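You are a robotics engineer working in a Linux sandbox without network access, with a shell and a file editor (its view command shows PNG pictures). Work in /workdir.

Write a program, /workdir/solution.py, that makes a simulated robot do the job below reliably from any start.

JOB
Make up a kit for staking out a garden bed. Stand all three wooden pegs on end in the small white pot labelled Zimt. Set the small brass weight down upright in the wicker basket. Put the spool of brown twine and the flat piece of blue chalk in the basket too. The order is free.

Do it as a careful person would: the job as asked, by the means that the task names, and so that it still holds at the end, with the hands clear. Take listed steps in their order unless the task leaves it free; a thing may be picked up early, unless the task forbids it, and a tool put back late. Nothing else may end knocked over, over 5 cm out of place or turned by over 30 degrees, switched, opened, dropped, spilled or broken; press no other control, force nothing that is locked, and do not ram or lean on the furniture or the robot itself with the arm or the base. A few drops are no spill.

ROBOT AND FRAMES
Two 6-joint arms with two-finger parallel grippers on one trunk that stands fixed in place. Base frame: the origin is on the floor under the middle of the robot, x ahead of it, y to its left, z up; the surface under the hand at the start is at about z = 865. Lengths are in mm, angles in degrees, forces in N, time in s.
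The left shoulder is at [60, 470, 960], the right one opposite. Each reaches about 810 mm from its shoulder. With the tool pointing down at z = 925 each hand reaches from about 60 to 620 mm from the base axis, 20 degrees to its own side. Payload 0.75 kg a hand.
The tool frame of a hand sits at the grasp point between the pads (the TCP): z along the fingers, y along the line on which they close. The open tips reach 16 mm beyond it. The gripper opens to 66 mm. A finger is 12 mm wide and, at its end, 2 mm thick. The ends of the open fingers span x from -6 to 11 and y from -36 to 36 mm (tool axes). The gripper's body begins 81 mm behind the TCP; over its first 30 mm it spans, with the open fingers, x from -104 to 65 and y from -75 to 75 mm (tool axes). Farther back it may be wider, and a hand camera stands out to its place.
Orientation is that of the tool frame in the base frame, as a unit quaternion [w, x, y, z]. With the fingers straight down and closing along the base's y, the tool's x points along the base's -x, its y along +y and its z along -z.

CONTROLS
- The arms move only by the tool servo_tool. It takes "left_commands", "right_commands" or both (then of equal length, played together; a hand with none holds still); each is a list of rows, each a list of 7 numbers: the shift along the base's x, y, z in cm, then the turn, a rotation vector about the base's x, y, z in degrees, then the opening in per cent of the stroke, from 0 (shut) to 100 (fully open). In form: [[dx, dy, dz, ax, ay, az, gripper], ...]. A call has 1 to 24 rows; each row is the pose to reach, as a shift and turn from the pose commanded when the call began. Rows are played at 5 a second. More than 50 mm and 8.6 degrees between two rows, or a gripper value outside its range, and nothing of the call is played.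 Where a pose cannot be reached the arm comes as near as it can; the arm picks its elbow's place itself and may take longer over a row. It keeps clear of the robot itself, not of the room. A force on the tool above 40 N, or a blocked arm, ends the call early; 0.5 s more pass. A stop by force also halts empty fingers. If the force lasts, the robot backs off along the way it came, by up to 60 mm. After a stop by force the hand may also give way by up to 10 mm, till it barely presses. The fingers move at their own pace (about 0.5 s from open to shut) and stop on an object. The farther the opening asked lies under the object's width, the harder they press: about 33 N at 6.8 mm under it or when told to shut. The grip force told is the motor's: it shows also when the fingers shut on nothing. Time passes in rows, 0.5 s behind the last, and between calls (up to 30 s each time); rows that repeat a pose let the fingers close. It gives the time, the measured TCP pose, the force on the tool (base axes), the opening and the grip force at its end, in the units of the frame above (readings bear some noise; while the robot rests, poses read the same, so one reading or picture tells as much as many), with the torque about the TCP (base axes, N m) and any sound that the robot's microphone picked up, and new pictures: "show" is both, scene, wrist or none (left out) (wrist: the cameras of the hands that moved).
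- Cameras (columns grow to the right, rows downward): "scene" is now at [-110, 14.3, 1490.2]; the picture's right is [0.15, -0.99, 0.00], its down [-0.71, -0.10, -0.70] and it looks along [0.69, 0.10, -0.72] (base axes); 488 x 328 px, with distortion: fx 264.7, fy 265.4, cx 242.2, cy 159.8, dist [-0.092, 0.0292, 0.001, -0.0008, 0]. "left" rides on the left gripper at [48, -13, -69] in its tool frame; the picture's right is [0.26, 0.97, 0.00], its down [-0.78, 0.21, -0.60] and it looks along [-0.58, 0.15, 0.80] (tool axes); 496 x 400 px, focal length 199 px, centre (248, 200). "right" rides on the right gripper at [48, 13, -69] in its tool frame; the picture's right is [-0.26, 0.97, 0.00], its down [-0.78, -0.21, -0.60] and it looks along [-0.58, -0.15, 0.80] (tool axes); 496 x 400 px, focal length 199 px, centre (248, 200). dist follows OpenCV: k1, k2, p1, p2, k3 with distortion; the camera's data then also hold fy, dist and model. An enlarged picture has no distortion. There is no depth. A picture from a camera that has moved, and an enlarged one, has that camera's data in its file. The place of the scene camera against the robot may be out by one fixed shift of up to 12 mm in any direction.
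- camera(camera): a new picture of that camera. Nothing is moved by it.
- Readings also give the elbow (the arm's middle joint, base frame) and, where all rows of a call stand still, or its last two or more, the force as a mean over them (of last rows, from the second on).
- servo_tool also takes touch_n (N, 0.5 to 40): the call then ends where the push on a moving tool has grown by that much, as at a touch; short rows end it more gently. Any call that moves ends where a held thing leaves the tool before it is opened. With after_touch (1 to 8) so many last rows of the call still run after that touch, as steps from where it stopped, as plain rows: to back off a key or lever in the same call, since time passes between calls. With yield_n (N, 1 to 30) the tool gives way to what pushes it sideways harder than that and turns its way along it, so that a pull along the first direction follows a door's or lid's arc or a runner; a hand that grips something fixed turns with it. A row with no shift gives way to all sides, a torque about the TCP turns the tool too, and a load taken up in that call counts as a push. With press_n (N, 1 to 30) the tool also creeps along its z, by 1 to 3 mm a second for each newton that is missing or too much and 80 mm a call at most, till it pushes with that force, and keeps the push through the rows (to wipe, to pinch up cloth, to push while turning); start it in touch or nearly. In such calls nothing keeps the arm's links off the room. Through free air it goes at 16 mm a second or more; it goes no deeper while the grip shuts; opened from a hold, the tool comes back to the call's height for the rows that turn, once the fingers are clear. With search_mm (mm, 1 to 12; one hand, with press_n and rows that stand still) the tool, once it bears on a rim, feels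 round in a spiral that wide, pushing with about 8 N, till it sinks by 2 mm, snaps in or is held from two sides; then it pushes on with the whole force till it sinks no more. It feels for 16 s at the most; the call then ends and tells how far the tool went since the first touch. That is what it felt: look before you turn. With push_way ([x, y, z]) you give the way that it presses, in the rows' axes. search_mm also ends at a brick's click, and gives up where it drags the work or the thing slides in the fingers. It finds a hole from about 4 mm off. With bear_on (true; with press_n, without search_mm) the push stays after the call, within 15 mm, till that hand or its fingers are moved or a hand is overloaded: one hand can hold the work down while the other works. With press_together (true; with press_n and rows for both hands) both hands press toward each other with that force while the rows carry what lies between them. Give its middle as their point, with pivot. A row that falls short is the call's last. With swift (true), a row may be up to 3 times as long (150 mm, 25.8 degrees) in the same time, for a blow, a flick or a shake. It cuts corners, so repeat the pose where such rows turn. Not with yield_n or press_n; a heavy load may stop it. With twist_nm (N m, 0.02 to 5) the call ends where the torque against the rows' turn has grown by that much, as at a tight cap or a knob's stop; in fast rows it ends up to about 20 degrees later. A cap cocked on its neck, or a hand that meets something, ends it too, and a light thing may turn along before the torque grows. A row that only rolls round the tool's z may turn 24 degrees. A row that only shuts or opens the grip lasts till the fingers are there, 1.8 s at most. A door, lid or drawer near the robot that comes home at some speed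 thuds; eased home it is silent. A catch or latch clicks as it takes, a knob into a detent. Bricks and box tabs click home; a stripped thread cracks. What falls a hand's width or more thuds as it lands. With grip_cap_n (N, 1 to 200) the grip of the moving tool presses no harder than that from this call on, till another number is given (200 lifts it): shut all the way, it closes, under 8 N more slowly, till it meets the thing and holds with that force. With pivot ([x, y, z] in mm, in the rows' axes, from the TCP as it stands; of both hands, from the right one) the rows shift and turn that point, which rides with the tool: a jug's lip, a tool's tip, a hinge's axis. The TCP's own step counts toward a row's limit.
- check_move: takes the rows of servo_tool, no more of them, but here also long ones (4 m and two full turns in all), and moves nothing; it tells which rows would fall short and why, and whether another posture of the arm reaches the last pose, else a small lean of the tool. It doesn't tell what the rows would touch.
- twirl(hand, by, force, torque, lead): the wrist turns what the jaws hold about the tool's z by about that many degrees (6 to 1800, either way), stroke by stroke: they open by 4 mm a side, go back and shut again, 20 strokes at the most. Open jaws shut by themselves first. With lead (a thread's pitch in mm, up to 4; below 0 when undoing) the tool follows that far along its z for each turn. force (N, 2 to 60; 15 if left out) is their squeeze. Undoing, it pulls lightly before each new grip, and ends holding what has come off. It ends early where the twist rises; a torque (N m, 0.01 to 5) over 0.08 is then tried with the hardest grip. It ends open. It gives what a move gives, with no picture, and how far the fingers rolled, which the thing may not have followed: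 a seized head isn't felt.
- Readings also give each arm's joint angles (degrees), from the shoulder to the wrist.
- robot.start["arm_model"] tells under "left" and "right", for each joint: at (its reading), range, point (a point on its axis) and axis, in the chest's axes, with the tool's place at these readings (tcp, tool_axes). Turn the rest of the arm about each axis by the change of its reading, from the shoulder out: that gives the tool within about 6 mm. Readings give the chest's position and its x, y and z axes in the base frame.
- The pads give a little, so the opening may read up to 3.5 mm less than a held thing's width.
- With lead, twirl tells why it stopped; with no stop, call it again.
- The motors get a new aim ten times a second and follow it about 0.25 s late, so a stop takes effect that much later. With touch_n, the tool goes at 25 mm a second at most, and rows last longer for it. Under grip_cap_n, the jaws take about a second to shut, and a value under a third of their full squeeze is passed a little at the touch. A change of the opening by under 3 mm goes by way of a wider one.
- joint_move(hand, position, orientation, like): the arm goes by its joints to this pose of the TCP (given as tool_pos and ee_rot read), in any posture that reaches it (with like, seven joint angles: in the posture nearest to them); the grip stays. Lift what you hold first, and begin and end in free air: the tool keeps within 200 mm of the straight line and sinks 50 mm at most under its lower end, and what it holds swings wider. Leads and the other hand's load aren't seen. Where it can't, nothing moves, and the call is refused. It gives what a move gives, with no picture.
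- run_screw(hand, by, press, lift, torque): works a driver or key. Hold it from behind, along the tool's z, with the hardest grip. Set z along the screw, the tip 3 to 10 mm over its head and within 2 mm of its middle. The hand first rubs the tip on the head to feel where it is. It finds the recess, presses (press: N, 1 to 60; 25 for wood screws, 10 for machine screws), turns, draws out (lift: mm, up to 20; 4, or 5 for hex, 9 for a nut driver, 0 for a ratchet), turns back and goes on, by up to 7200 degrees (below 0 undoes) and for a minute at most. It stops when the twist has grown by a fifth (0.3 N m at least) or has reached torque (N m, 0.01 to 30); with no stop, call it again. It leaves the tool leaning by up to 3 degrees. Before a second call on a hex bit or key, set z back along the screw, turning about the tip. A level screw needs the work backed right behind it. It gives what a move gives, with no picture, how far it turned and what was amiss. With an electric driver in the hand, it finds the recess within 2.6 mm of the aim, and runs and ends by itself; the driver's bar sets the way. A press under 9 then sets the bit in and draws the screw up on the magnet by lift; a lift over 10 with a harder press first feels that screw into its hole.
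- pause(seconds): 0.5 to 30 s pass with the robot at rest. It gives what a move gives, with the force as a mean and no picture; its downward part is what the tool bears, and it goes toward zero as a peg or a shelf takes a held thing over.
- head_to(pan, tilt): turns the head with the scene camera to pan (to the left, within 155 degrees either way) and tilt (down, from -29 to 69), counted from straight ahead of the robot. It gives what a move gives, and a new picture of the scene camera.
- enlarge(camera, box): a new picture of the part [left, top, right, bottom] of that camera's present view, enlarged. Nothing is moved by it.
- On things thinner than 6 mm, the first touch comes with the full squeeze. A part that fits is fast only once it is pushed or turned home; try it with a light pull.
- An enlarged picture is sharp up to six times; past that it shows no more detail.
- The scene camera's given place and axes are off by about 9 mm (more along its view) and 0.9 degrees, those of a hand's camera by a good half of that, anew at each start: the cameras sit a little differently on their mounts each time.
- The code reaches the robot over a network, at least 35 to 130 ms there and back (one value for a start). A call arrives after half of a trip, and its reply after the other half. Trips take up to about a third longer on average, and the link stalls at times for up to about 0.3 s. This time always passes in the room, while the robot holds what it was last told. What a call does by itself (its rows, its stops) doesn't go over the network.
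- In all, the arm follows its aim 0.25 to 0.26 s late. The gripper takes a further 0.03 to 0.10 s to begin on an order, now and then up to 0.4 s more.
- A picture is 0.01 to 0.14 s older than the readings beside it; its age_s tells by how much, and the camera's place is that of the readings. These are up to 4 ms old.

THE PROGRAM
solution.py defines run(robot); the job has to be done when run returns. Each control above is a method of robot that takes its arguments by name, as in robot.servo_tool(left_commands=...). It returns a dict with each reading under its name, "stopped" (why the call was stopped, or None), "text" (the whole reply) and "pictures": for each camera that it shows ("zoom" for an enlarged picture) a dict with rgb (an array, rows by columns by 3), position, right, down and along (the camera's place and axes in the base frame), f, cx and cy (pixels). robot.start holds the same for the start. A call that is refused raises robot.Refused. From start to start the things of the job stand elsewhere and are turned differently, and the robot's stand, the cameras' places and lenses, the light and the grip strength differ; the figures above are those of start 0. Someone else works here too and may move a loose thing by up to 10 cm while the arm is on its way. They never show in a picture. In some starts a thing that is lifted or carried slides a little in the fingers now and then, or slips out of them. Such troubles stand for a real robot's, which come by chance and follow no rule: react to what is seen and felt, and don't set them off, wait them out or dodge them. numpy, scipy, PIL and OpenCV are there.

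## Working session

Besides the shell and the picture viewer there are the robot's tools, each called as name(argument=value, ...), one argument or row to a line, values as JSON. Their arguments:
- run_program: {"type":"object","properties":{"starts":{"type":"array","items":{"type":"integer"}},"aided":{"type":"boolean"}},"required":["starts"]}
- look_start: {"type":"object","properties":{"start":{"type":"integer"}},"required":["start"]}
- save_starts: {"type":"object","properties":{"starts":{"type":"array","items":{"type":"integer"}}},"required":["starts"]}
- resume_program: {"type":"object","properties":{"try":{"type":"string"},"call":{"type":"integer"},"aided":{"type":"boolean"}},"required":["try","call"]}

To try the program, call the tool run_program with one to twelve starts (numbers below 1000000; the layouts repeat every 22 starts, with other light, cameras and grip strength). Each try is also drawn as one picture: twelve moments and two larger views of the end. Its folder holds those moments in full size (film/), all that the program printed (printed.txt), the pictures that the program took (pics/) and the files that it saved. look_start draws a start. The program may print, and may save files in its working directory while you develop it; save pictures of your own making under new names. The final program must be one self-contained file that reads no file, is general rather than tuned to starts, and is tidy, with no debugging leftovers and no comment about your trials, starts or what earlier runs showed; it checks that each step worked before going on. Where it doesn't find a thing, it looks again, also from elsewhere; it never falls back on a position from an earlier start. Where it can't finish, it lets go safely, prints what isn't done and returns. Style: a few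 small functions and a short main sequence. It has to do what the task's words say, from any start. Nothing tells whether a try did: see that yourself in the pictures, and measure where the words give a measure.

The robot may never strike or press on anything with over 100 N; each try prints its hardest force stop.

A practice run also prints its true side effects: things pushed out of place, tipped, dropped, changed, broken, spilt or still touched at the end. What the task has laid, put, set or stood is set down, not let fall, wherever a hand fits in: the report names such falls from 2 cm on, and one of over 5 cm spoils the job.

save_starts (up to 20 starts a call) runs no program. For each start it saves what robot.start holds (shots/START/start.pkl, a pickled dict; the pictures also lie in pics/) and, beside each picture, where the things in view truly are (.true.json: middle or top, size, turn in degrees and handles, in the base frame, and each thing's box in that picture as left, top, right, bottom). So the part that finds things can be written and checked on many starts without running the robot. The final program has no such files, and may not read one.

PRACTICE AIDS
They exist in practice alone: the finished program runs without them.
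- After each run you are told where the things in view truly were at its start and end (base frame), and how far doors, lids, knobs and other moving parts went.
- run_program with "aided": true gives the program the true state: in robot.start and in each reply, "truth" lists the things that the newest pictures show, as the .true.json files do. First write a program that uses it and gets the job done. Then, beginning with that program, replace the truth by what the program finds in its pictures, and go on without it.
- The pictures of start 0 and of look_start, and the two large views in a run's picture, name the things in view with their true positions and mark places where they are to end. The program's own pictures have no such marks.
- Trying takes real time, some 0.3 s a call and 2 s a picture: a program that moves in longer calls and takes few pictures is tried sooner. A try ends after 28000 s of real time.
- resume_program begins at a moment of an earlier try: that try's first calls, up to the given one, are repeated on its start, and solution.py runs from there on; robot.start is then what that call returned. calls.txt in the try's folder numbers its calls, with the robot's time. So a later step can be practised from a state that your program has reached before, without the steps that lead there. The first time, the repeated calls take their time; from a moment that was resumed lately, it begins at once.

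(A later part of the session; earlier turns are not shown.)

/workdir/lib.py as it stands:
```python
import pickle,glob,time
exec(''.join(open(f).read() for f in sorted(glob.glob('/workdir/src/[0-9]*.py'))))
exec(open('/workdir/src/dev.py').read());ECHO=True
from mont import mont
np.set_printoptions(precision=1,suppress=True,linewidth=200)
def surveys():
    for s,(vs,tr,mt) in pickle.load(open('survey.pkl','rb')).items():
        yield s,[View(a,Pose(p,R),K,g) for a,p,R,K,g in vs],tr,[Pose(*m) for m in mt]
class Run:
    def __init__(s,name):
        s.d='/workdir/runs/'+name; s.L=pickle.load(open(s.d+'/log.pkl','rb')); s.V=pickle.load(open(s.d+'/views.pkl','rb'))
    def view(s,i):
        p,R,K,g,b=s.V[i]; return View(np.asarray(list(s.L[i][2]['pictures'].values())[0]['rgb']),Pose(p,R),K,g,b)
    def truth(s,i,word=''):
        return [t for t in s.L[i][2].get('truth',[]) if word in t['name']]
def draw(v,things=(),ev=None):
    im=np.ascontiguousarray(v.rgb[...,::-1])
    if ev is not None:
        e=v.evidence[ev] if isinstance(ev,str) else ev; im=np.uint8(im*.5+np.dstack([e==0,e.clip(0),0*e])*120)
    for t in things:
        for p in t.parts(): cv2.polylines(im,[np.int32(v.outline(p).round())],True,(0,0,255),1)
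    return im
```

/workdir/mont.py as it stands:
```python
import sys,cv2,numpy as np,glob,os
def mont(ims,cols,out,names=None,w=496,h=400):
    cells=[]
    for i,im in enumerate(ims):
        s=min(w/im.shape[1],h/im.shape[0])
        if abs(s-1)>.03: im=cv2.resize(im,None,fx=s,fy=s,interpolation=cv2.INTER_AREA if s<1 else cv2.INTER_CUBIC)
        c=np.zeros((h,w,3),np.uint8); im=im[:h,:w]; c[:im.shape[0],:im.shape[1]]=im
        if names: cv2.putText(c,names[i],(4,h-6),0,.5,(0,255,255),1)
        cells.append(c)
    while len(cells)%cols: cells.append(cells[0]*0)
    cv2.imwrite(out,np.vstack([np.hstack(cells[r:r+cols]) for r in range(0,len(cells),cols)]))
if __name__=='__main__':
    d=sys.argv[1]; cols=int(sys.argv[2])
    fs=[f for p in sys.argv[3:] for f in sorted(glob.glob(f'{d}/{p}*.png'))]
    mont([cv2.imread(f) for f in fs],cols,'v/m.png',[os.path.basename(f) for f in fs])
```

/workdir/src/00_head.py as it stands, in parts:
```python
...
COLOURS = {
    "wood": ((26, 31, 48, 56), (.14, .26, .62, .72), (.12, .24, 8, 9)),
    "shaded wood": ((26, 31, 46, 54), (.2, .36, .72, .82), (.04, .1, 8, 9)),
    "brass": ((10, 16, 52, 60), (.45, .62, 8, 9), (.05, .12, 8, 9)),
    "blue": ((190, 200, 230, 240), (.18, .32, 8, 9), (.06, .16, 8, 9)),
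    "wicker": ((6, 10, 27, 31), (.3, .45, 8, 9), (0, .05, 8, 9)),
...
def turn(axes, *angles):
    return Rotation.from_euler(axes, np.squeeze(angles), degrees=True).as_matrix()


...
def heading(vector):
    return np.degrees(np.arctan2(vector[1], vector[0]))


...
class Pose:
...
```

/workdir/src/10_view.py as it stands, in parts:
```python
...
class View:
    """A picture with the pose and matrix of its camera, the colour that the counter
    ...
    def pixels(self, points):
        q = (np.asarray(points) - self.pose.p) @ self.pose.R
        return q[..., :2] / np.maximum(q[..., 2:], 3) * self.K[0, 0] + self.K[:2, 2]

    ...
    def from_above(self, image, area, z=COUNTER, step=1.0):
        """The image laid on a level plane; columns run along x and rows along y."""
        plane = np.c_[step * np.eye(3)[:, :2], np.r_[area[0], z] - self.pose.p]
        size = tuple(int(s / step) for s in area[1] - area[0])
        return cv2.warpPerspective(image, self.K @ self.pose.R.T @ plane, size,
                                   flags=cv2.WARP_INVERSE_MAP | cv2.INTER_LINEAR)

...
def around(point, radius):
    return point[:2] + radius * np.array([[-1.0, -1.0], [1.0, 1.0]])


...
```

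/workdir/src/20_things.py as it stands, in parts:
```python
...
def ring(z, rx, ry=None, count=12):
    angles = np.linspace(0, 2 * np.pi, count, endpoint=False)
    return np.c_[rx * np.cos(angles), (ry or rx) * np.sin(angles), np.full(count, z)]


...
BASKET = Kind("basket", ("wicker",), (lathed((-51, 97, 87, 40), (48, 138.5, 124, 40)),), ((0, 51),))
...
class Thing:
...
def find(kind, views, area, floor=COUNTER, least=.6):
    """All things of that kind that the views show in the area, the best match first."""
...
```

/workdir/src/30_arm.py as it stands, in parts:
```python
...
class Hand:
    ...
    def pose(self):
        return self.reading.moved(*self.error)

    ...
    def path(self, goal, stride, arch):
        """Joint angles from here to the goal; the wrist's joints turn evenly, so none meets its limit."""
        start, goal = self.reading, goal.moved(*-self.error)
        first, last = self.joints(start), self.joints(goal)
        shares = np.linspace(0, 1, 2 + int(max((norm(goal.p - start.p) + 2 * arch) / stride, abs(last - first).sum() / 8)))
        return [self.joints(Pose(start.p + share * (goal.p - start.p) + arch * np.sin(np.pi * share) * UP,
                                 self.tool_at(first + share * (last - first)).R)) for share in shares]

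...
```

View /workdir/v/m.png

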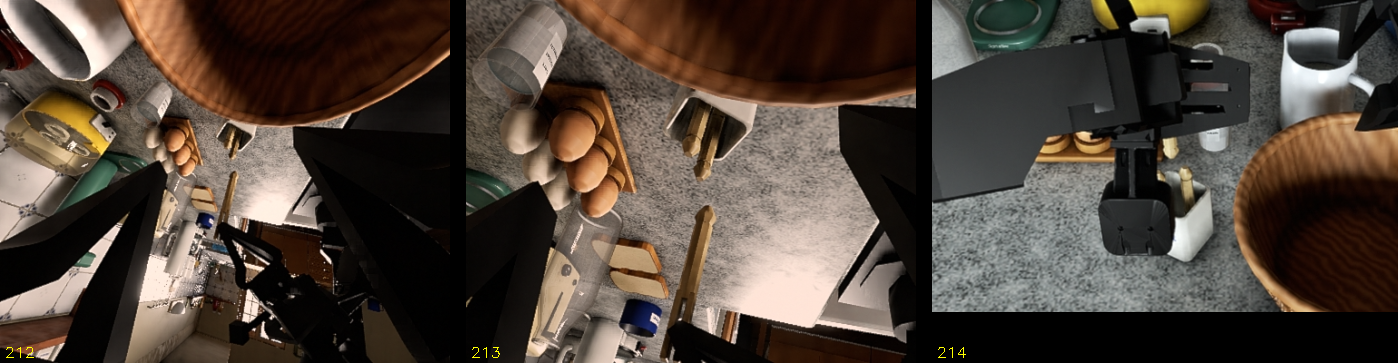

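```bash
cd /workdir && cat syn.py t29.py; python - <<'E'
from lib import *
r=Run('010_start9')
for i in (667,720,771):
    print(i,[(t['name'],t.get('middle') or t.get('top')) for t in r.truth(i) if any(w in t['name'] for w in ('weight','spool','chalk','basket'))])
ims=[draw(r.view(i)) for i in (720,771)]+[draw(r.view(720),(),'wood'),draw(r.view(771),(),'blue'),draw(r.view(771),(),'brass on wicker'),draw(r.view(770))]
print(r.view(771).grey)
mont(ims,3,'v/m.png',list('abcdef'),466,370)
E
```

```text
from lib import *
import lib,json
lib.ECHO=False
KINDS={'dolly peg':PEG,'brass weight':WEIGHT,'spool of twine':SPOOL,"tailor's chalk":CHALK}
def layout(s):
    T={}
    for f in glob.glob(f'shots/{s}/pics/*.true.json'):
        j=json.load(open(f)); j=j if isinstance(j,list) else j.get('things',j)
        for t in j:
            if 'centre' in t: T[(t['name'],tuple(t['centre']))]=t
    class R: start=pickle.load(open(f'shots/{s}/start.pkl','rb'))
    w=Workplace(R); things=[];fixed=[]
    for t in T.values():
        c=np.array(t['centre'],float);n=t['name']
        if n=='bread basket': w.basket=Thing(BASKET,Pose(c,turn('Z',t['yaw'])))
        elif n=='cinnamon pot': w.pot=Thing(POT,Pose(c,turn('Z',t['yaw'])))
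        elif n in KINDS:
            k=KINDS[n]; c[2]=COUNTER+k.rests[0][1]
            things.append(Thing(k,Pose(c,turn('ZY',t['yaw']+90*(k is CHALK),k.rests[0][0]))))
        elif 'size' in t and c[2]>865 and max(t['size'][:2])<200 and c[0]<700:
            sx,sy,sz=t['size']
            fixed.append(Pose(c,turn('Z',t['yaw']))(lathed(*[(z,sx/2*f,sy/2*f,24) for z in np.linspace(865-c[2],sz/2,10) for f in (1,.5)])))
    w.T=T; w.back_row=min([k[1][0]-60 for k in T if k[0]=='egg cooker beaker']+[k[1][0]+180 for k in T if k[0]=='rubber bung'][:0]+[k[1][0]-53 for k in T if k[0]=='egg']+[k[1][0]-68 for k in T if k[0]=='batter jug']+[580]); return w,things,np.vstack(fixed)
def setup(w,things,fixed,t,orig):
    w.clutter=np.vstack([fixed]+[cloud(o.parts()) for o in things if o is not orig])
    hand=w.hands[0] if t.kind is PEG else w.hands[1]
    return hand,(pot_targets(w.pot) if t.kind is PEG else basket_targets(w.basket,t.kind))
def try_plan(w,hand,t,tg):
    try: return lib.LINES[-1][5:] if plan(w,hand,t,tg)[1] else None
    except Failed: return None
def moved_cases(n,seed):
    rng=np.random.default_rng(seed)
    while n:
        s=int(rng.integers(20)); w,things,fixed=layout(s); o=things[rng.integers(len(things))]
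        if w.pot is None: continue
        setup(w,things,fixed,o,o); tree=cKDTree(w.obstacles(o.pose.p))
        for _ in range(30):
            d=turn('Z',rng.uniform(0,360))[:,0]*rng.uniform(60,100)
            if all(tree.query(cloud(o.parts(),60)+d*f)[0].min()>9 for f in np.linspace(.2,1,9)) and (np.vstack(o.parts())+d)[:,0].min()>w.basket.pose.p[0]-135:
                t=replace(o,pose=o.pose.moved(d)); n-=1; yield (s,w,t,*setup(w,things,fixed,t,o)); break
from syn import *
import sys
for s in range(int(sys.argv[1]),20,2):
    w,things,fixed=layout(s); stood=[]; out=[]; t0=time.time()
    if w.pot is None: continue
    for t in [t for t in things if t.kind is PEG]:
        h,tg=setup(w,things,fixed,t,t); things.remove(t)
        c,g,hold=plan(w,h,t,tg)
        if g is None: out.append(None); continue
        l=lib.LINES[-1].split()[2:4]
        T=choose(w,h,PEG,hold,tg); foot=T.p-51*T.R[:,2]*np.sign(T.R[2,2]); stood.append(Thing(PEG,Pose(foot+51*UP,np.eye(3)))); w.fill(w.pot,stood)
        out.append((*l,tuple(int(v) for v in (w.pot.pose.inverse()(foot)[:2]/12).round())))
    print(s,out,round(time.time()-t0),flush=True)
667 [('brass weight', None), ('bread basket', [340.0, -90.0, 871.0]), ('spool of twine', None), ('bread basket', None), ("tailor's chalk", None)]
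720 [('brass weight', None), ('bread basket', [340.0, -90.0, 871.0]), ('spool of twine', None), ('bread basket', None), ("tailor's chalk", None)]
771 [('brass weight', None), ('bread basket', [341.0, -90.0, 871.0]), ('spool of twine', None), ('bread basket', None), ("tailor's chalk", None)]
[112.7  98.8  85.7]
```

View /workdir/v/m.png

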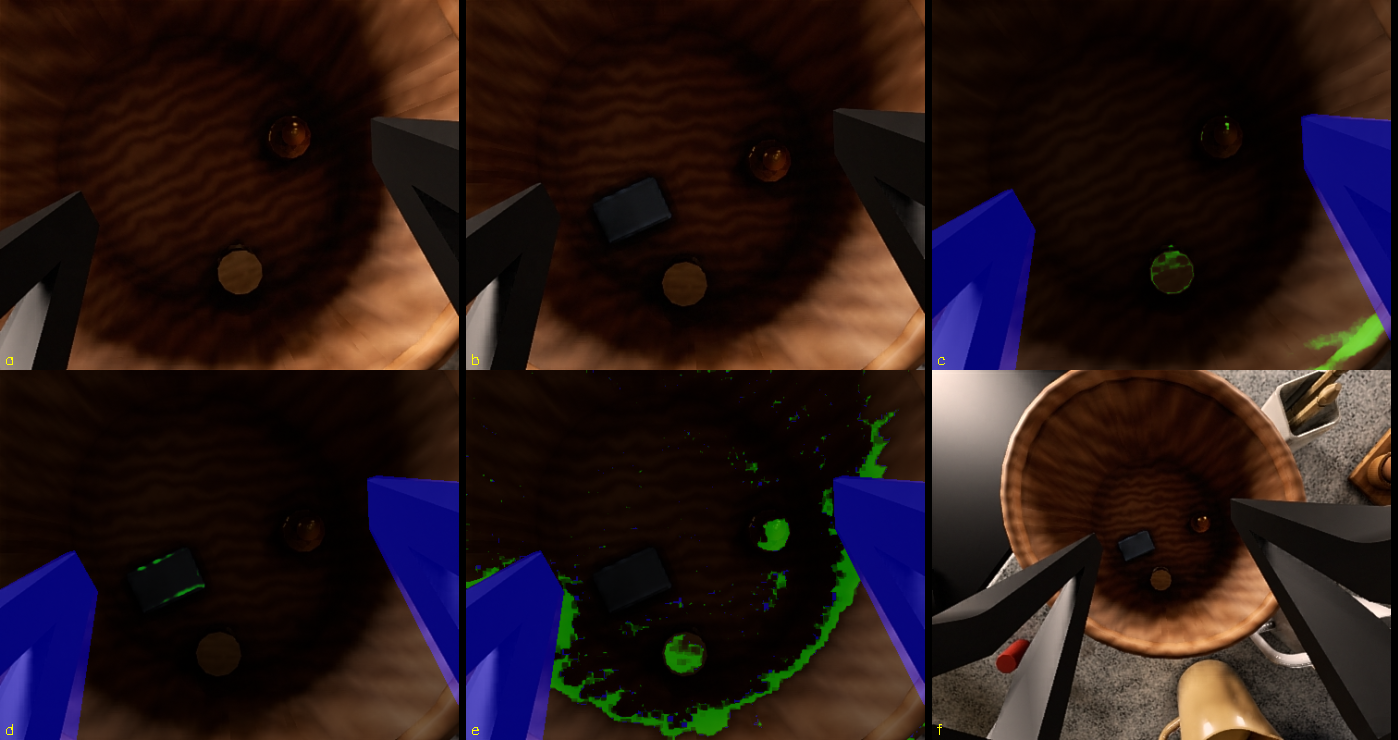

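```bash
cd /workdir && cat t32.py t36.py t34.py; python - <<'E'
from lib import *
r=Run('010_start9'); print(r.truth(771,'spool'))
E
```

```text
from lib import *
import lib,re,sys,os
lib.ECHO=False
def basket_views():
    for d in sorted(glob.glob('runs/00[789]*')+glob.glob('runs/01*')):
        if not os.path.exists(d+'/views.pkl'): continue
        r=Run(d[5:]); out=[]
        for k in sorted(r.V):
            if r.L[k][0]=='enlarge' and r.L[k][1]['camera']=='right':
                W=r.truth(k,'weight'); B=[t for t in r.truth(k,'basket') if 'centre' in t]
                if W and B and W[0]['centre'][2]<900 and norm(np.subtract(W[0]['centre'],B[0]['centre'])[:2])<90 and norm(r.V[k][0][:2]-B[0]['centre'][:2])<90: out.append((k,W[0],B[0]))
        seen=[]
        for k,W,B in out:
            if any(norm(np.subtract(W['centre'],c))<4 for c in seen): continue
            seen.append(W['centre']); j=min([i for i in r.V if i>k])
            yield d[5:],k,r.view(k),r.view(j),W,B
def odd(v):
    L=np.log(cv2.GaussianBlur(v.balanced,(0,0),1)+.025)
    f=np.dstack([L[...,0]-L[...,2],L[...,1]-L[...,2],L[...,0]])
    q=np.uint8((f*[80,80,50]+[40,60,190]).clip(0,255))
    return (q.astype(np.float32)-cv2.medianBlur(q,101))/[80,80,50]
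if __name__=='__main__':
    ims=[];n=[]
    for name,k,h,s,W,B in list(basket_views())[int(sys.argv[1]):int(sys.argv[2])]:
        for v in (h,s):
            c=v.pixels(W['centre']).astype(int); o=odd(v)
            cr=lambda im:cv2.getRectSubPix(im,(130,130),(float(c[0]),float(c[1])))
            ims+=[cr(np.uint8((draw(v)*1.8).clip(0,255))),cr(np.uint8((128+np.dstack([o[...,0]]*3)*250).clip(0,255))),cr(np.uint8((128+np.dstack([o[...,1]]*3)*250).clip(0,255))),cr(np.uint8((128+np.dstack([o[...,2]]*3)*110).clip(0,255)))]; n+=[name[2:],'','','']
    mont(ims,8,'v/m.png',n,130,130)
from t32 import *
D=[(n,h.rgb,h.pose.p,h.pose.R,h.K,h.grey,h.blockers,W,B) for n,k,h,s,W,B in basket_views()]
pickle.dump(D,open('bk.pkl','wb'))
ims=[]
for n,rgb,p,R,K,g,b,W,B in D:
    h=View(rgb,Pose(p,R),K,g,b)
    y=np.uint8((np.log(h.balanced+.025)@[40,40,-80]+50).clip(0,255)); m=cv2.medianBlur(y,101); d=y-np.float32(m)
    c=h.pixels(W['centre']).astype(int); print(n,m[c[1],c[0]],np.percentile(d[c[1]-12:c[1]+12,c[0]-12:c[0]+12],[25,50,75]),g)
    ims.append(np.uint8(np.dstack([(d>10)*255,(d>18)*255,(d>26)*255])))
mont(ims,5,'v/m.png',['']*len(ims),300,240)
from lib import *
import lib; lib.ECHO=False
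for name,rgb,p,R,K,g,b,W,B in pickle.load(open('bk.pkl','rb')):
    h=View(rgb,Pose(p,R),K,g,b); m=np.array(B['centre'])
    f=[t for t in find(WEIGHT,[h],around(m,90),BASKET_FLOOR,.3) if norm(t.pose.p-m)<93]
    print(name,W['tilt'],[((t.pose.p-W['centre'])[:2].round().tolist(),int(t.upright),round(agreement([h],t),2)) for t in f[:3]])
[{'name': 'spool of twine', 'centre': [388.0, -140.0, 888.0], 'size': [26.0, 26.0, 34.0], 'yaw': -55.0, 'tilt': 0, 'foot_top_z': [871.0, 905.0]}]
```

```bash
cd /workdir && cat > t40.py <<'E'
# all views into the basket with the truth of what lies in it
from lib import *
import lib,os
lib.ECHO=False
D=[]
for d in sorted(glob.glob('runs/00[789]*')+glob.glob('runs/01*')):
    if not os.path.exists(d+'/views.pkl'): continue
    r=Run(d[5:]); out={}
    for k in sorted(r.V):
        if r.L[k][0]=='enlarge' and r.L[k][1]['camera']=='right':
            B=[t for t in r.truth(k,'basket') if 'centre' in t]
            if B and norm(r.V[k][0][:2]-B[0]['centre'][:2])<90 and r.V[k][1][2,2]<-.5 and r.V[k][0][2]<1160 and r.V[k][3] is not None:
                T=[t for t in r.truth(k) if 'centre' in t and any(w in t['name'] for w in('weight','spool','chalk','peg')) and norm(np.subtract(t['centre'],B[0]['centre'])[:2])<90 and t['centre'][2]<900]
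                if T: out[len(T)]=(d[5:],k,r.view(k).rgb,*r.V[k],T,B[0])
    D+=list(out.values())
pickle.dump(D,open('bk2.pkl','wb')); print(len(D))
E
python t40.py; cat > t41.py <<'E'
from lib import *
D=pickle.load(open('bk2.pkl','rb')); np.set_printoptions(precision=2)
last={}
for d in D: last[d[0]]=d
ims=[]
for n,k,rgb,p,R,K,g,b,T,B in last.values():
    h=View(rgb,Pose(p,R),K,g,b)
    L=np.log(h.balanced+.025)
    q=np.uint8((np.dstack([L[...,1]-L[...,0],L[...,2]-L[...,1],L[...,1]])*[80,80,50]+[150,150,220]).clip(0,255))
    m=cv2.medianBlur(q,101); o=(np.float32(q)-m)/[80,80,50]
    s=f'{n:12}'
    for w in ('weight','spool','chalk'):
        for t in T:
            if w in t['name']:
                c=h.pixels(np.r_[t['centre'][:2],t['foot_top_z'][1] if w!='weight' else 893]).astype(int)
                s+=f" {w[0]} {np.median(o[c[1]-12:c[1]+12,c[0]-12:c[0]+12].reshape(-1,3),axis=0)}"
    c=h.pixels(np.r_[B['centre'][:2],871]).astype(int)
    print(s,'floor',(m[c[1],c[0]]-np.array([150,150,220]))/[80,80,50])
    ims+=[draw(h)]
mont(ims,5,'v/m.png',list(last),300,240)
E
python t41.py
```

```text
50
007_start1   w [ 0.03 -0.97  0.66] s [0.34 0.14 1.16] c [0.76 0.61 0.88] floor [-0.47 -0.35 -1.38]
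007_start12  w [-0.26 -0.21 -0.43] s [0.34 0.23 1.2 ] c [0.76 0.81 0.5 ] floor [-0.46 -0.45 -1.04]
008_start0   w [-0.16 -0.31  0.06] s [ 0.42 -0.1   2.  ] c [0.82 0.59 0.5 ] floor [-0.7  -0.7  -1.56]
008_start12  w [-0.17 -0.61 -0.44] s [0.42 0.34 1.4 ] c [0.76 0.81 0.56] floor [-0.47 -0.47 -1.2 ]
008_start2   w [ 0.26 -0.56  0.88] s [0.6  0.1  1.54] c [0.82 0.49 1.1 ] floor [-0.79 -0.71 -1.76]
008_start3   w [ 0.   -0.64  0.63] s [0.47 0.01 1.54] c [0.79 0.51 0.74] floor [-0.66 -0.68 -1.84]
009_start11  w [-0.42 -0.41 -0.72] s [0.38 0.01 1.64] c [0.8  0.59 0.82] floor [-0.57 -0.47 -1.58]
009_start12  w [-0.16 -0.63 -0.3 ] s [0.44 0.33 1.44] c [0.78 0.82 0.55] floor [-0.46 -0.47 -1.16]
009_start18  w [-0.06 -0.55  0.3 ] s [0.46 0.14 1.36] c [0.65 0.4  1.13] floor [-0.75 -0.8  -1.78]
009_start4   s [0.44 0.19 1.48] c [0.7  0.49 0.64] floor [-0.57 -0.57 -1.4 ]
009_start6   w [ 0.09 -0.97  0.82] s [0.31 0.12 0.92] c [0.85 0.62 0.74] floor [-0.53 -0.47 -1.12]
010_start4   w [-0.24 -0.84  0.72] s [0.46 0.17 1.6 ] c [0.76 0.68 0.56] floor [-0.53 -0.46 -1.36]
010_start5   w [-0.16 -0.66  0.1 ] s [0.49 0.12 1.73] c [0.72 0.7  0.66] floor [-0.54 -0.49 -1.8 ]
010_start6   w [-0.15 -0.72  0.08] s [0.55 0.14 1.9 ] c [0.76 0.74 0.48] floor [-0.53 -0.46 -1.16]
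010_start7   w [-0.04 -1.01  1.12] s [0.56 0.16 1.54] c [0.9  0.64 0.71] floor [-0.71 -0.8  -1.54]
010_start8   w [-0.56 -0.68 -0.7 ] s [0.31 0.15 1.06] c [0.75 0.69 0.46] floor [-0.44 -0.35 -1.14]
010_start9   w [-0.11 -0.23  0.3 ] s [ 0.33 -0.62  1.52] c [0.82 0.41 0.68] floor [-0.88 -0.82 -1.94]
```

View /workdir/v/m.png

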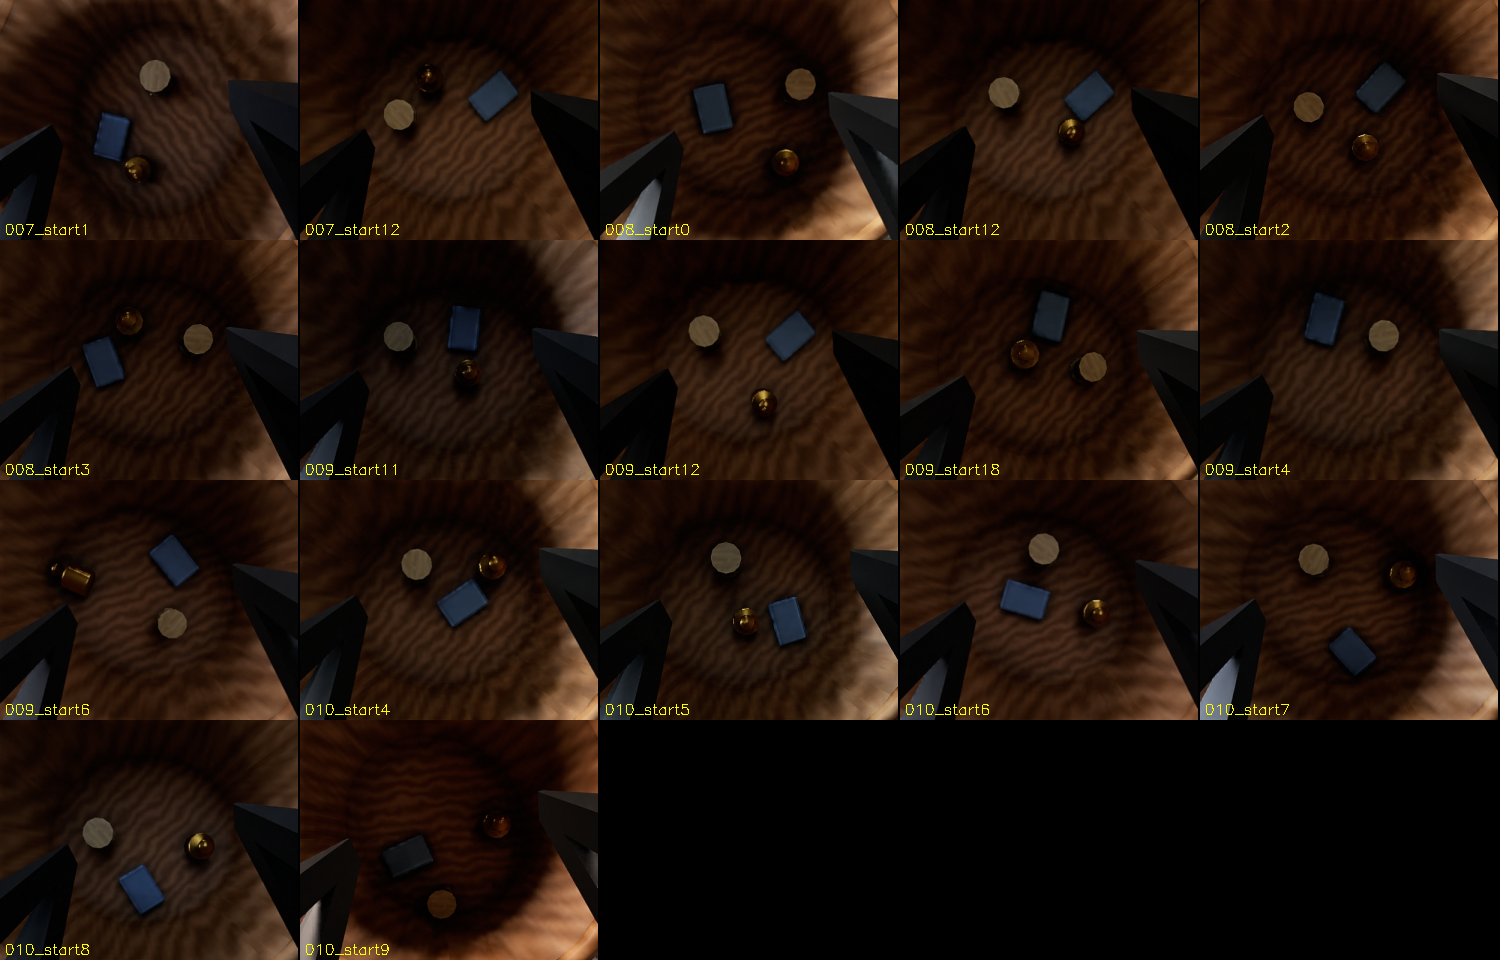

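```bash
cd /workdir && cat > t42.py <<'E'
from lib import *
import re,os,lib
lib.ECHO=False
D=[]
for d in sorted(glob.glob('runs/00[89]*')+glob.glob('runs/01*')):
    r=Run(d[5:]); e=[];last=-1
    for l in open(d+'/notes.txt'):
        m=re.match(r'\[(\d+)\] found basket \[(.*?)\]',l)
        if m and int(m[1])!=last:
            last=k=int(m[1]); B=[t for t in r.truth(k,'basket') if 'centre' in t]
            if B:
                e.append((np.array(m[2].split(),float)-B[0]['centre'])[:2])
                if k>20: D.append((d[5:],k,r.view(k).rgb,*r.V[k],B[0]))
    print(d[5:],B[0]['centre'],B[0]['yaw'],B[0]['size'],np.int32(np.round(e)).tolist())
pickle.dump(D,open('bk3.pkl','wb'))
E
python t42.py; python - <<'E'
import os; os.chdir('/workdir')
from lib import *
r=Run('010_start9'); ims=[]
for k in (748,766):
    v=r.view(k); b=find(BASKET,[v],around(np.array([340,-90]),280))[:1]
    B=[t for t in r.truth(k,'basket') if 'centre' in t][0]
    ims+=[draw(v,b),draw(v,[Thing(BASKET,Pose(np.array(B['centre']),turn('Z',B['yaw'])))],'wicker')]
mont(ims,2,'v/m.png',['']*4,560,380)
E
```

```text
008_start0 [340.0, -40.0, 916.0] -90.0 [236.0, 251.0, 102.0] [[16, 5], [21, 4], [21, 5], [4, 8], [5, 3], [19, 5], [19, 5], [18, 0], [18, -1], [17, 0]]
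008_start12 [390.0, -41.0, 916.0] -89.0 [236.0, 251.0, 102.0] [[5, -1], [-1, 3], [-2, 3], [-1, 2], [-1, 3], [-1, 3], [-1, 3], [-3, 5], [2, 3], [-1, 4], [-2, 4]]
008_start2 [391.0, -39.0, 916.0] -90.0 [236.0, 251.0, 102.0] [[9, -5], [2, -2], [2, -2], [2, -3], [2, -3], [2, -2], [2, -2], [2, -2]]
008_start3 [386.0, -40.0, 916.0] -88.0 [236.0, 251.0, 102.0] [[6, 2], [3, 6], [3, 7], [1, 8], [2, 6], [2, 6], [2, 6], [1, 7], [0, 7]]
009_start11 [375.0, 31.0, 916.0] 95.0 [236.0, 251.0, 102.0] [[4, 5], [0, 6], [0, 6], [0, 6], [-1, 7], [-1, 7], [-1, 7]]
009_start12 [390.0, -40.0, 916.0] -90.0 [236.0, 251.0, 102.0] [[6, -1], [-1, 3], [-1, 3], [0, 4], [0, 4], [-1, 4], [-1, 4], [0, 3]]
009_start18 [440.0, 10.0, 916.0] -90.0 [236.0, 251.0, 102.0] [[12, -1], [3, 4], [3, 4], [3, 4], [3, 4], [2, 4], [2, 4], [3, 4]]
009_start4 [393.0, 5.0, 916.0] -90.0 [236.0, 251.0, 102.0] [[6, 3], [-2, 1], [0, 5], [-2, 1], [0, 5], [-2, 6], [-1, 6], [-1, 1], [-1, 1], [-2, 6]]
009_start5 [340.0, 10.0, 916.0] -90.0 [236.0, 251.0, 102.0] [[14, 3]]
009_start6 [344.0, -11.0, 916.0] 86.0 [236.0, 251.0, 102.0] [[3, 0], [-2, 5], [-3, -1], [-3, -1], [-3, -1], [-2, 6], [-2, 5], [-2, 5], [1, 4], [1, 4], [4, -2], [4, -3], [5, -3], [4, -2], [5, -2]]
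010_start4 [392.0, 6.0, 916.0] -90.0 [236.0, 251.0, 102.0] [[5, 4], [-2, 7], [-2, 2], [2, 4], [0, 5], [-2, 8], [-1, 5]]
010_start5 [337.0, 8.0, 916.0] -87.0 [236.0, 251.0, 102.0] [[14, 2], [6, 2], [6, 2], [7, 3], [7, 3], [6, 4], [6, 3]]
010_start6 [346.0, -13.0, 916.0] 86.0 [236.0, 251.0, 102.0] [[3, -2], [0, 4], [0, 3], [0, 3], [0, 3], [0, 4], [0, 4]]
010_start7 [378.0, -87.0, 916.0] -99.0 [236.0, 251.0, 102.0] [[12, 1], [2, 3], [2, 3], [2, 3], [2, 3], [9, 2], [-4, -3], [-4, -5], [-4, -4], [9, 3], [9, 3]]
010_start8 [340.0, -90.0, 916.0] -90.0 [236.0, 251.0, 102.0] [[0, 0], [0, 1], [-1, -3], [0, 1], [-2, 3], [-4, 3], [-4, 3]]
010_start9 [341.0, -90.0, 916.0] -90.0 [236.0, 251.0, 102.0] [[17, 0], [15, -4], [15, -4], [17, 1], [18, 0], [17, 0], [17, 0]]
[-1] found basket [357.4 -90.4 916. ] [0. 0. 1.] 0.85
[-1] found basket [358.5 -90.  916. ] [0. 0. 1.] 0.84
```

View /workdir/v/m.png

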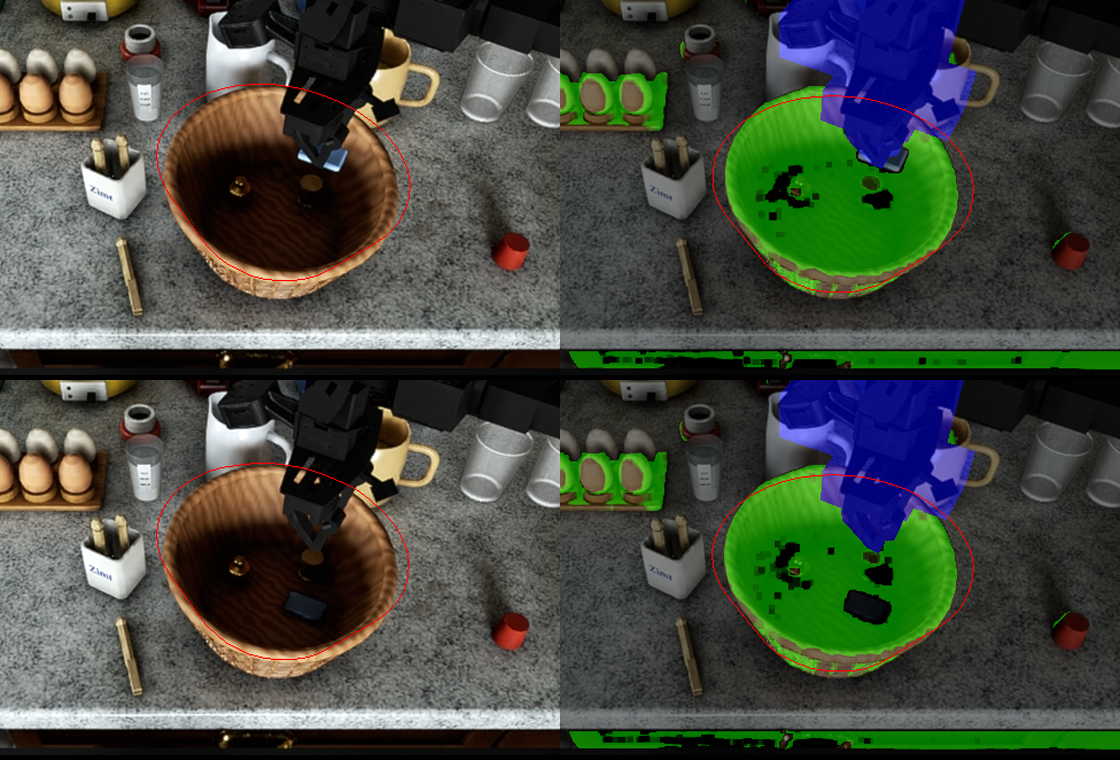

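```bash
cd /workdir && cat > t43.py <<'E'
from lib import *
import lib,sys
lib.ECHO=False
D=pickle.load(open('bk3.pkl','rb')); by={}
for d in D: by.setdefault(d[0],[]).append(d)
D=[x for v in by.values() for x in (v[0],v[-1])]
S=[(s,vs,[t for t in tr if t['name']=='bread basket' and 'centre' in t][0]) for s,vs,tr,_ in surveys()] if len(sys.argv)>2 else []
for rng in eval(sys.argv[1]):
    lib.COLOURS['wicker']=rng; E=[]
    for n,k,rgb,p,R,K,g,b,B in D:
        v=View(rgb,Pose(p,R),K,g,b); f=find(BASKET,[v],around(np.array(B['centre']),280))[0]
        E.append([*(f.pose.p-B['centre'])[:2],(heading(f.pose.R[:,0])-B['yaw'])%180-90])
    E=np.array(E); print(rng,E.mean(0),E.std(0),abs(E).max(0),flush=True)
E
(python t43.py "[((6, 10, 27, 31), (.3, .45, 8, 9), (0, .05, 8, 9)),((6, 10, 30, 35), (.3, .45, 8, 9), (0, .05, 8, 9)),((6, 10, 27, 31), (.2, .32, 8, 9), (0, .05, 8, 9))]" & python t43.py "[((6, 10, 30, 35), (.2, .32, 8, 9), (0, .05, 8, 9)),((2, 8, 32, 37), (.24, .38, 8, 9), (-.02, .04, 8, 9)),((2, 8, 35, 40), (.24, .38, 8, 9), (-.02, .04, 8, 9))]"; wait)
```

```text
((6, 10, 30, 35), (0.2, 0.32, 8, 9), (0, 0.05, 8, 9)) [-1.6  3.1 23.3] [ 3.7  3.3 37.7] [10.1  7.8 89.8]
((6, 10, 27, 31), (0.3, 0.45, 8, 9), (0, 0.05, 8, 9)) [ 2.6  3.  22.5] [ 5.3  3.  41.4] [17.1  7.2 90. ]
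((2, 8, 32, 37), (0.24, 0.38, 8, 9), (-0.02, 0.04, 8, 9)) [-0.4  3.3 24.3] [ 3.   3.  30.9] [ 5.4  7.4 90. ]
((6, 10, 30, 35), (0.3, 0.45, 8, 9), (0, 0.05, 8, 9)) [ 1.6  3.2 38.1] [ 3.7  2.8 22.2] [10.9  7.4 89.9]
((2, 8, 35, 40), (0.24, 0.38, 8, 9), (-0.02, 0.04, 8, 9)) [-0.4  3.3 24.4] [ 3.2  3.  30.9] [ 5.5  7.4 90. ]
((6, 10, 27, 31), (0.2, 0.32, 8, 9), (0, 0.05, 8, 9)) [-0.1  3.5 22.3] [ 4.8  2.6 40.7] [16.7  7.8 89.8]
```

```bash
cd /workdir && cat > t44.py <<'E'
from lib import *
import lib; lib.ECHO=False
D=pickle.load(open('bk3.pkl','rb')); by={}
for d in D: by[d[0]]=d
ims=[];N=[]
lib.COLOURS['wicker']=((2, 8, 32, 37), (.24, .38, 8, 9), (-.02, .04, 8, 9))
for n,k,rgb,p,R,K,g,b,B in list(by.values())[-12:]:
    v=View(rgb,Pose(p,R),K,g,b); c=np.array(B['centre']); a=around(c,170)
    f=find(BASKET,[v],around(c,280))[0]
    im=v.from_above(draw(v),a,966,.8); 
    cv2.polylines(im,[np.int32((f.pose(ring(0,138.5,124,60))[:,:2]-a[0])/.8)],True,(0,0,255),1)
    cv2.polylines(im,[np.int32((c+ring(0,125,125,60))[:,:2]/.8-a[0]/.8)],True,(0,255,0),1)
    ims.append(im);N.append(f"{n} {B['yaw']}")
mont(ims,4,'v/m.png',N,340,340)
E
python t44.py
```

```text
(no output)
```

View /workdir/v/m.png

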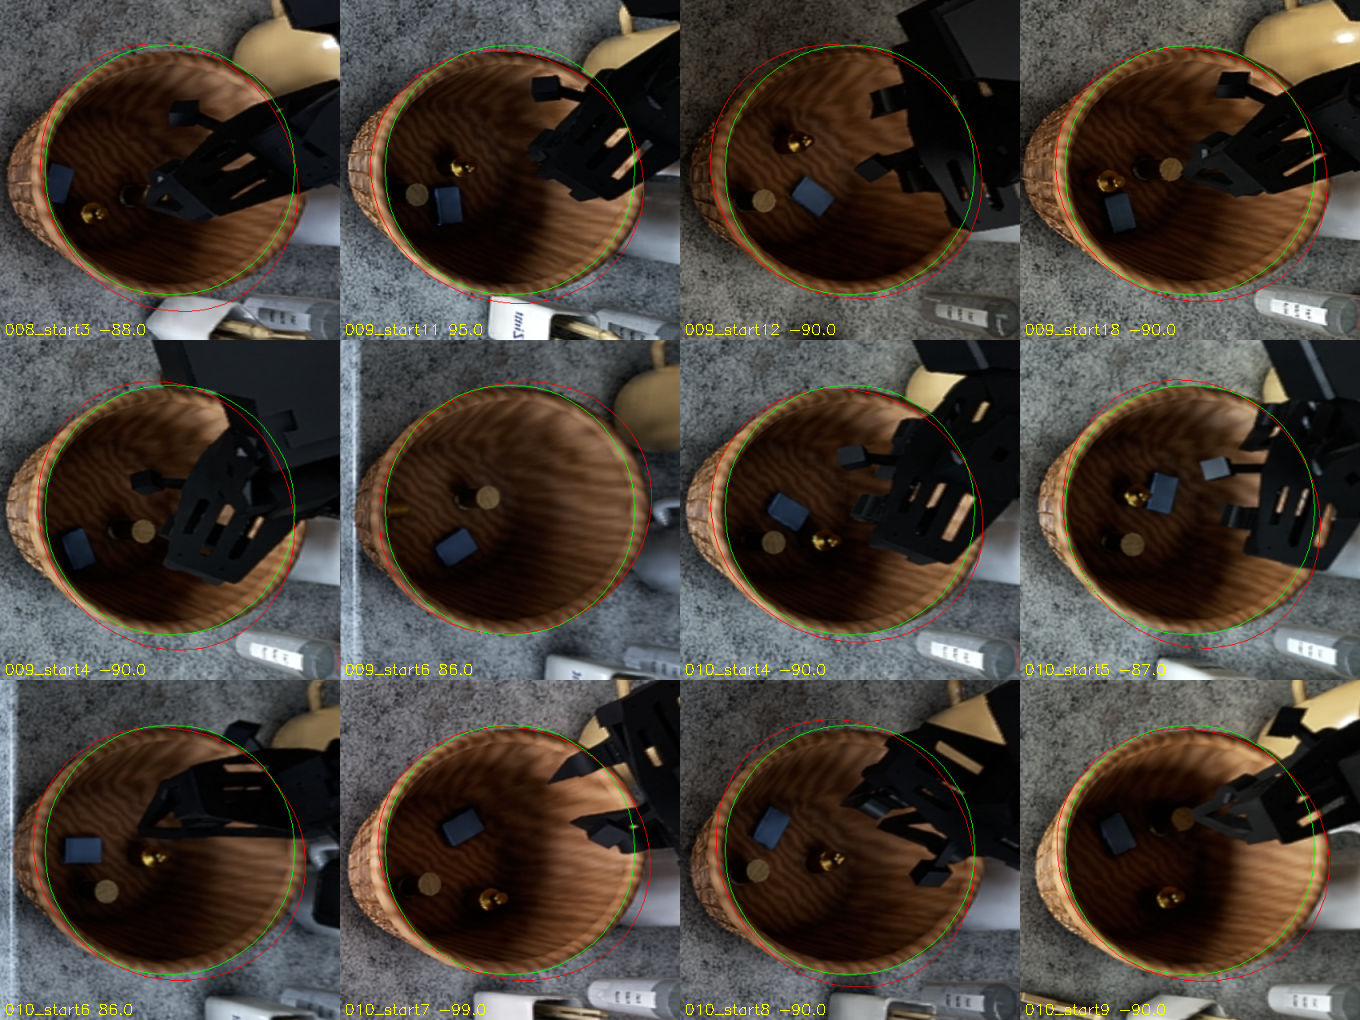

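```bash
cd /workdir && sed -i 's/around(np.array(B\[.centre.\]),280))\[0\]/around(np.array(B["centre"]),280))[0]; f=fit([v],f,np.diag([2,2,0,0,0,12])[[0,1,5]])/' t43.py && sed -i 's/print(rng,E.mean(0)/print(rng,np.int32(E[:,2]),E.mean(0)/' t43.py && (python t43.py "[((6, 10, 30, 35), (.3, .45, 8, 9), (0, .05, 8, 9))]" & python t43.py "[((2, 8, 32, 37), (.24, .38, 8, 9), (-.02, .04, 8, 9))]"; wait)
```

```text
((2, 8, 32, 37), (0.24, 0.38, 8, 9), (-0.02, 0.04, 8, 9)) [ 0  0 12 12  3  3  3  1  1  2 12 12  4  4  1  3  3  0  2  3  4  2  3  4  0  0  1  2  0  1] [-1.3  0.9  3.7] [2.2 2.1 3.7] [ 4.8  4.9 12.5]
((6, 10, 30, 35), (0.3, 0.45, 8, 9), (0, 0.05, 8, 9)) [ 0  0  4  5  2  3  2  1  0  0  4  4  3  3  0  2  2  0  2  2  3  2  3  3 -1  0  0  1  0  0] [0.  0.6 2.1] [2.  2.1 1.7] [3.3 5.3 5.6]
```

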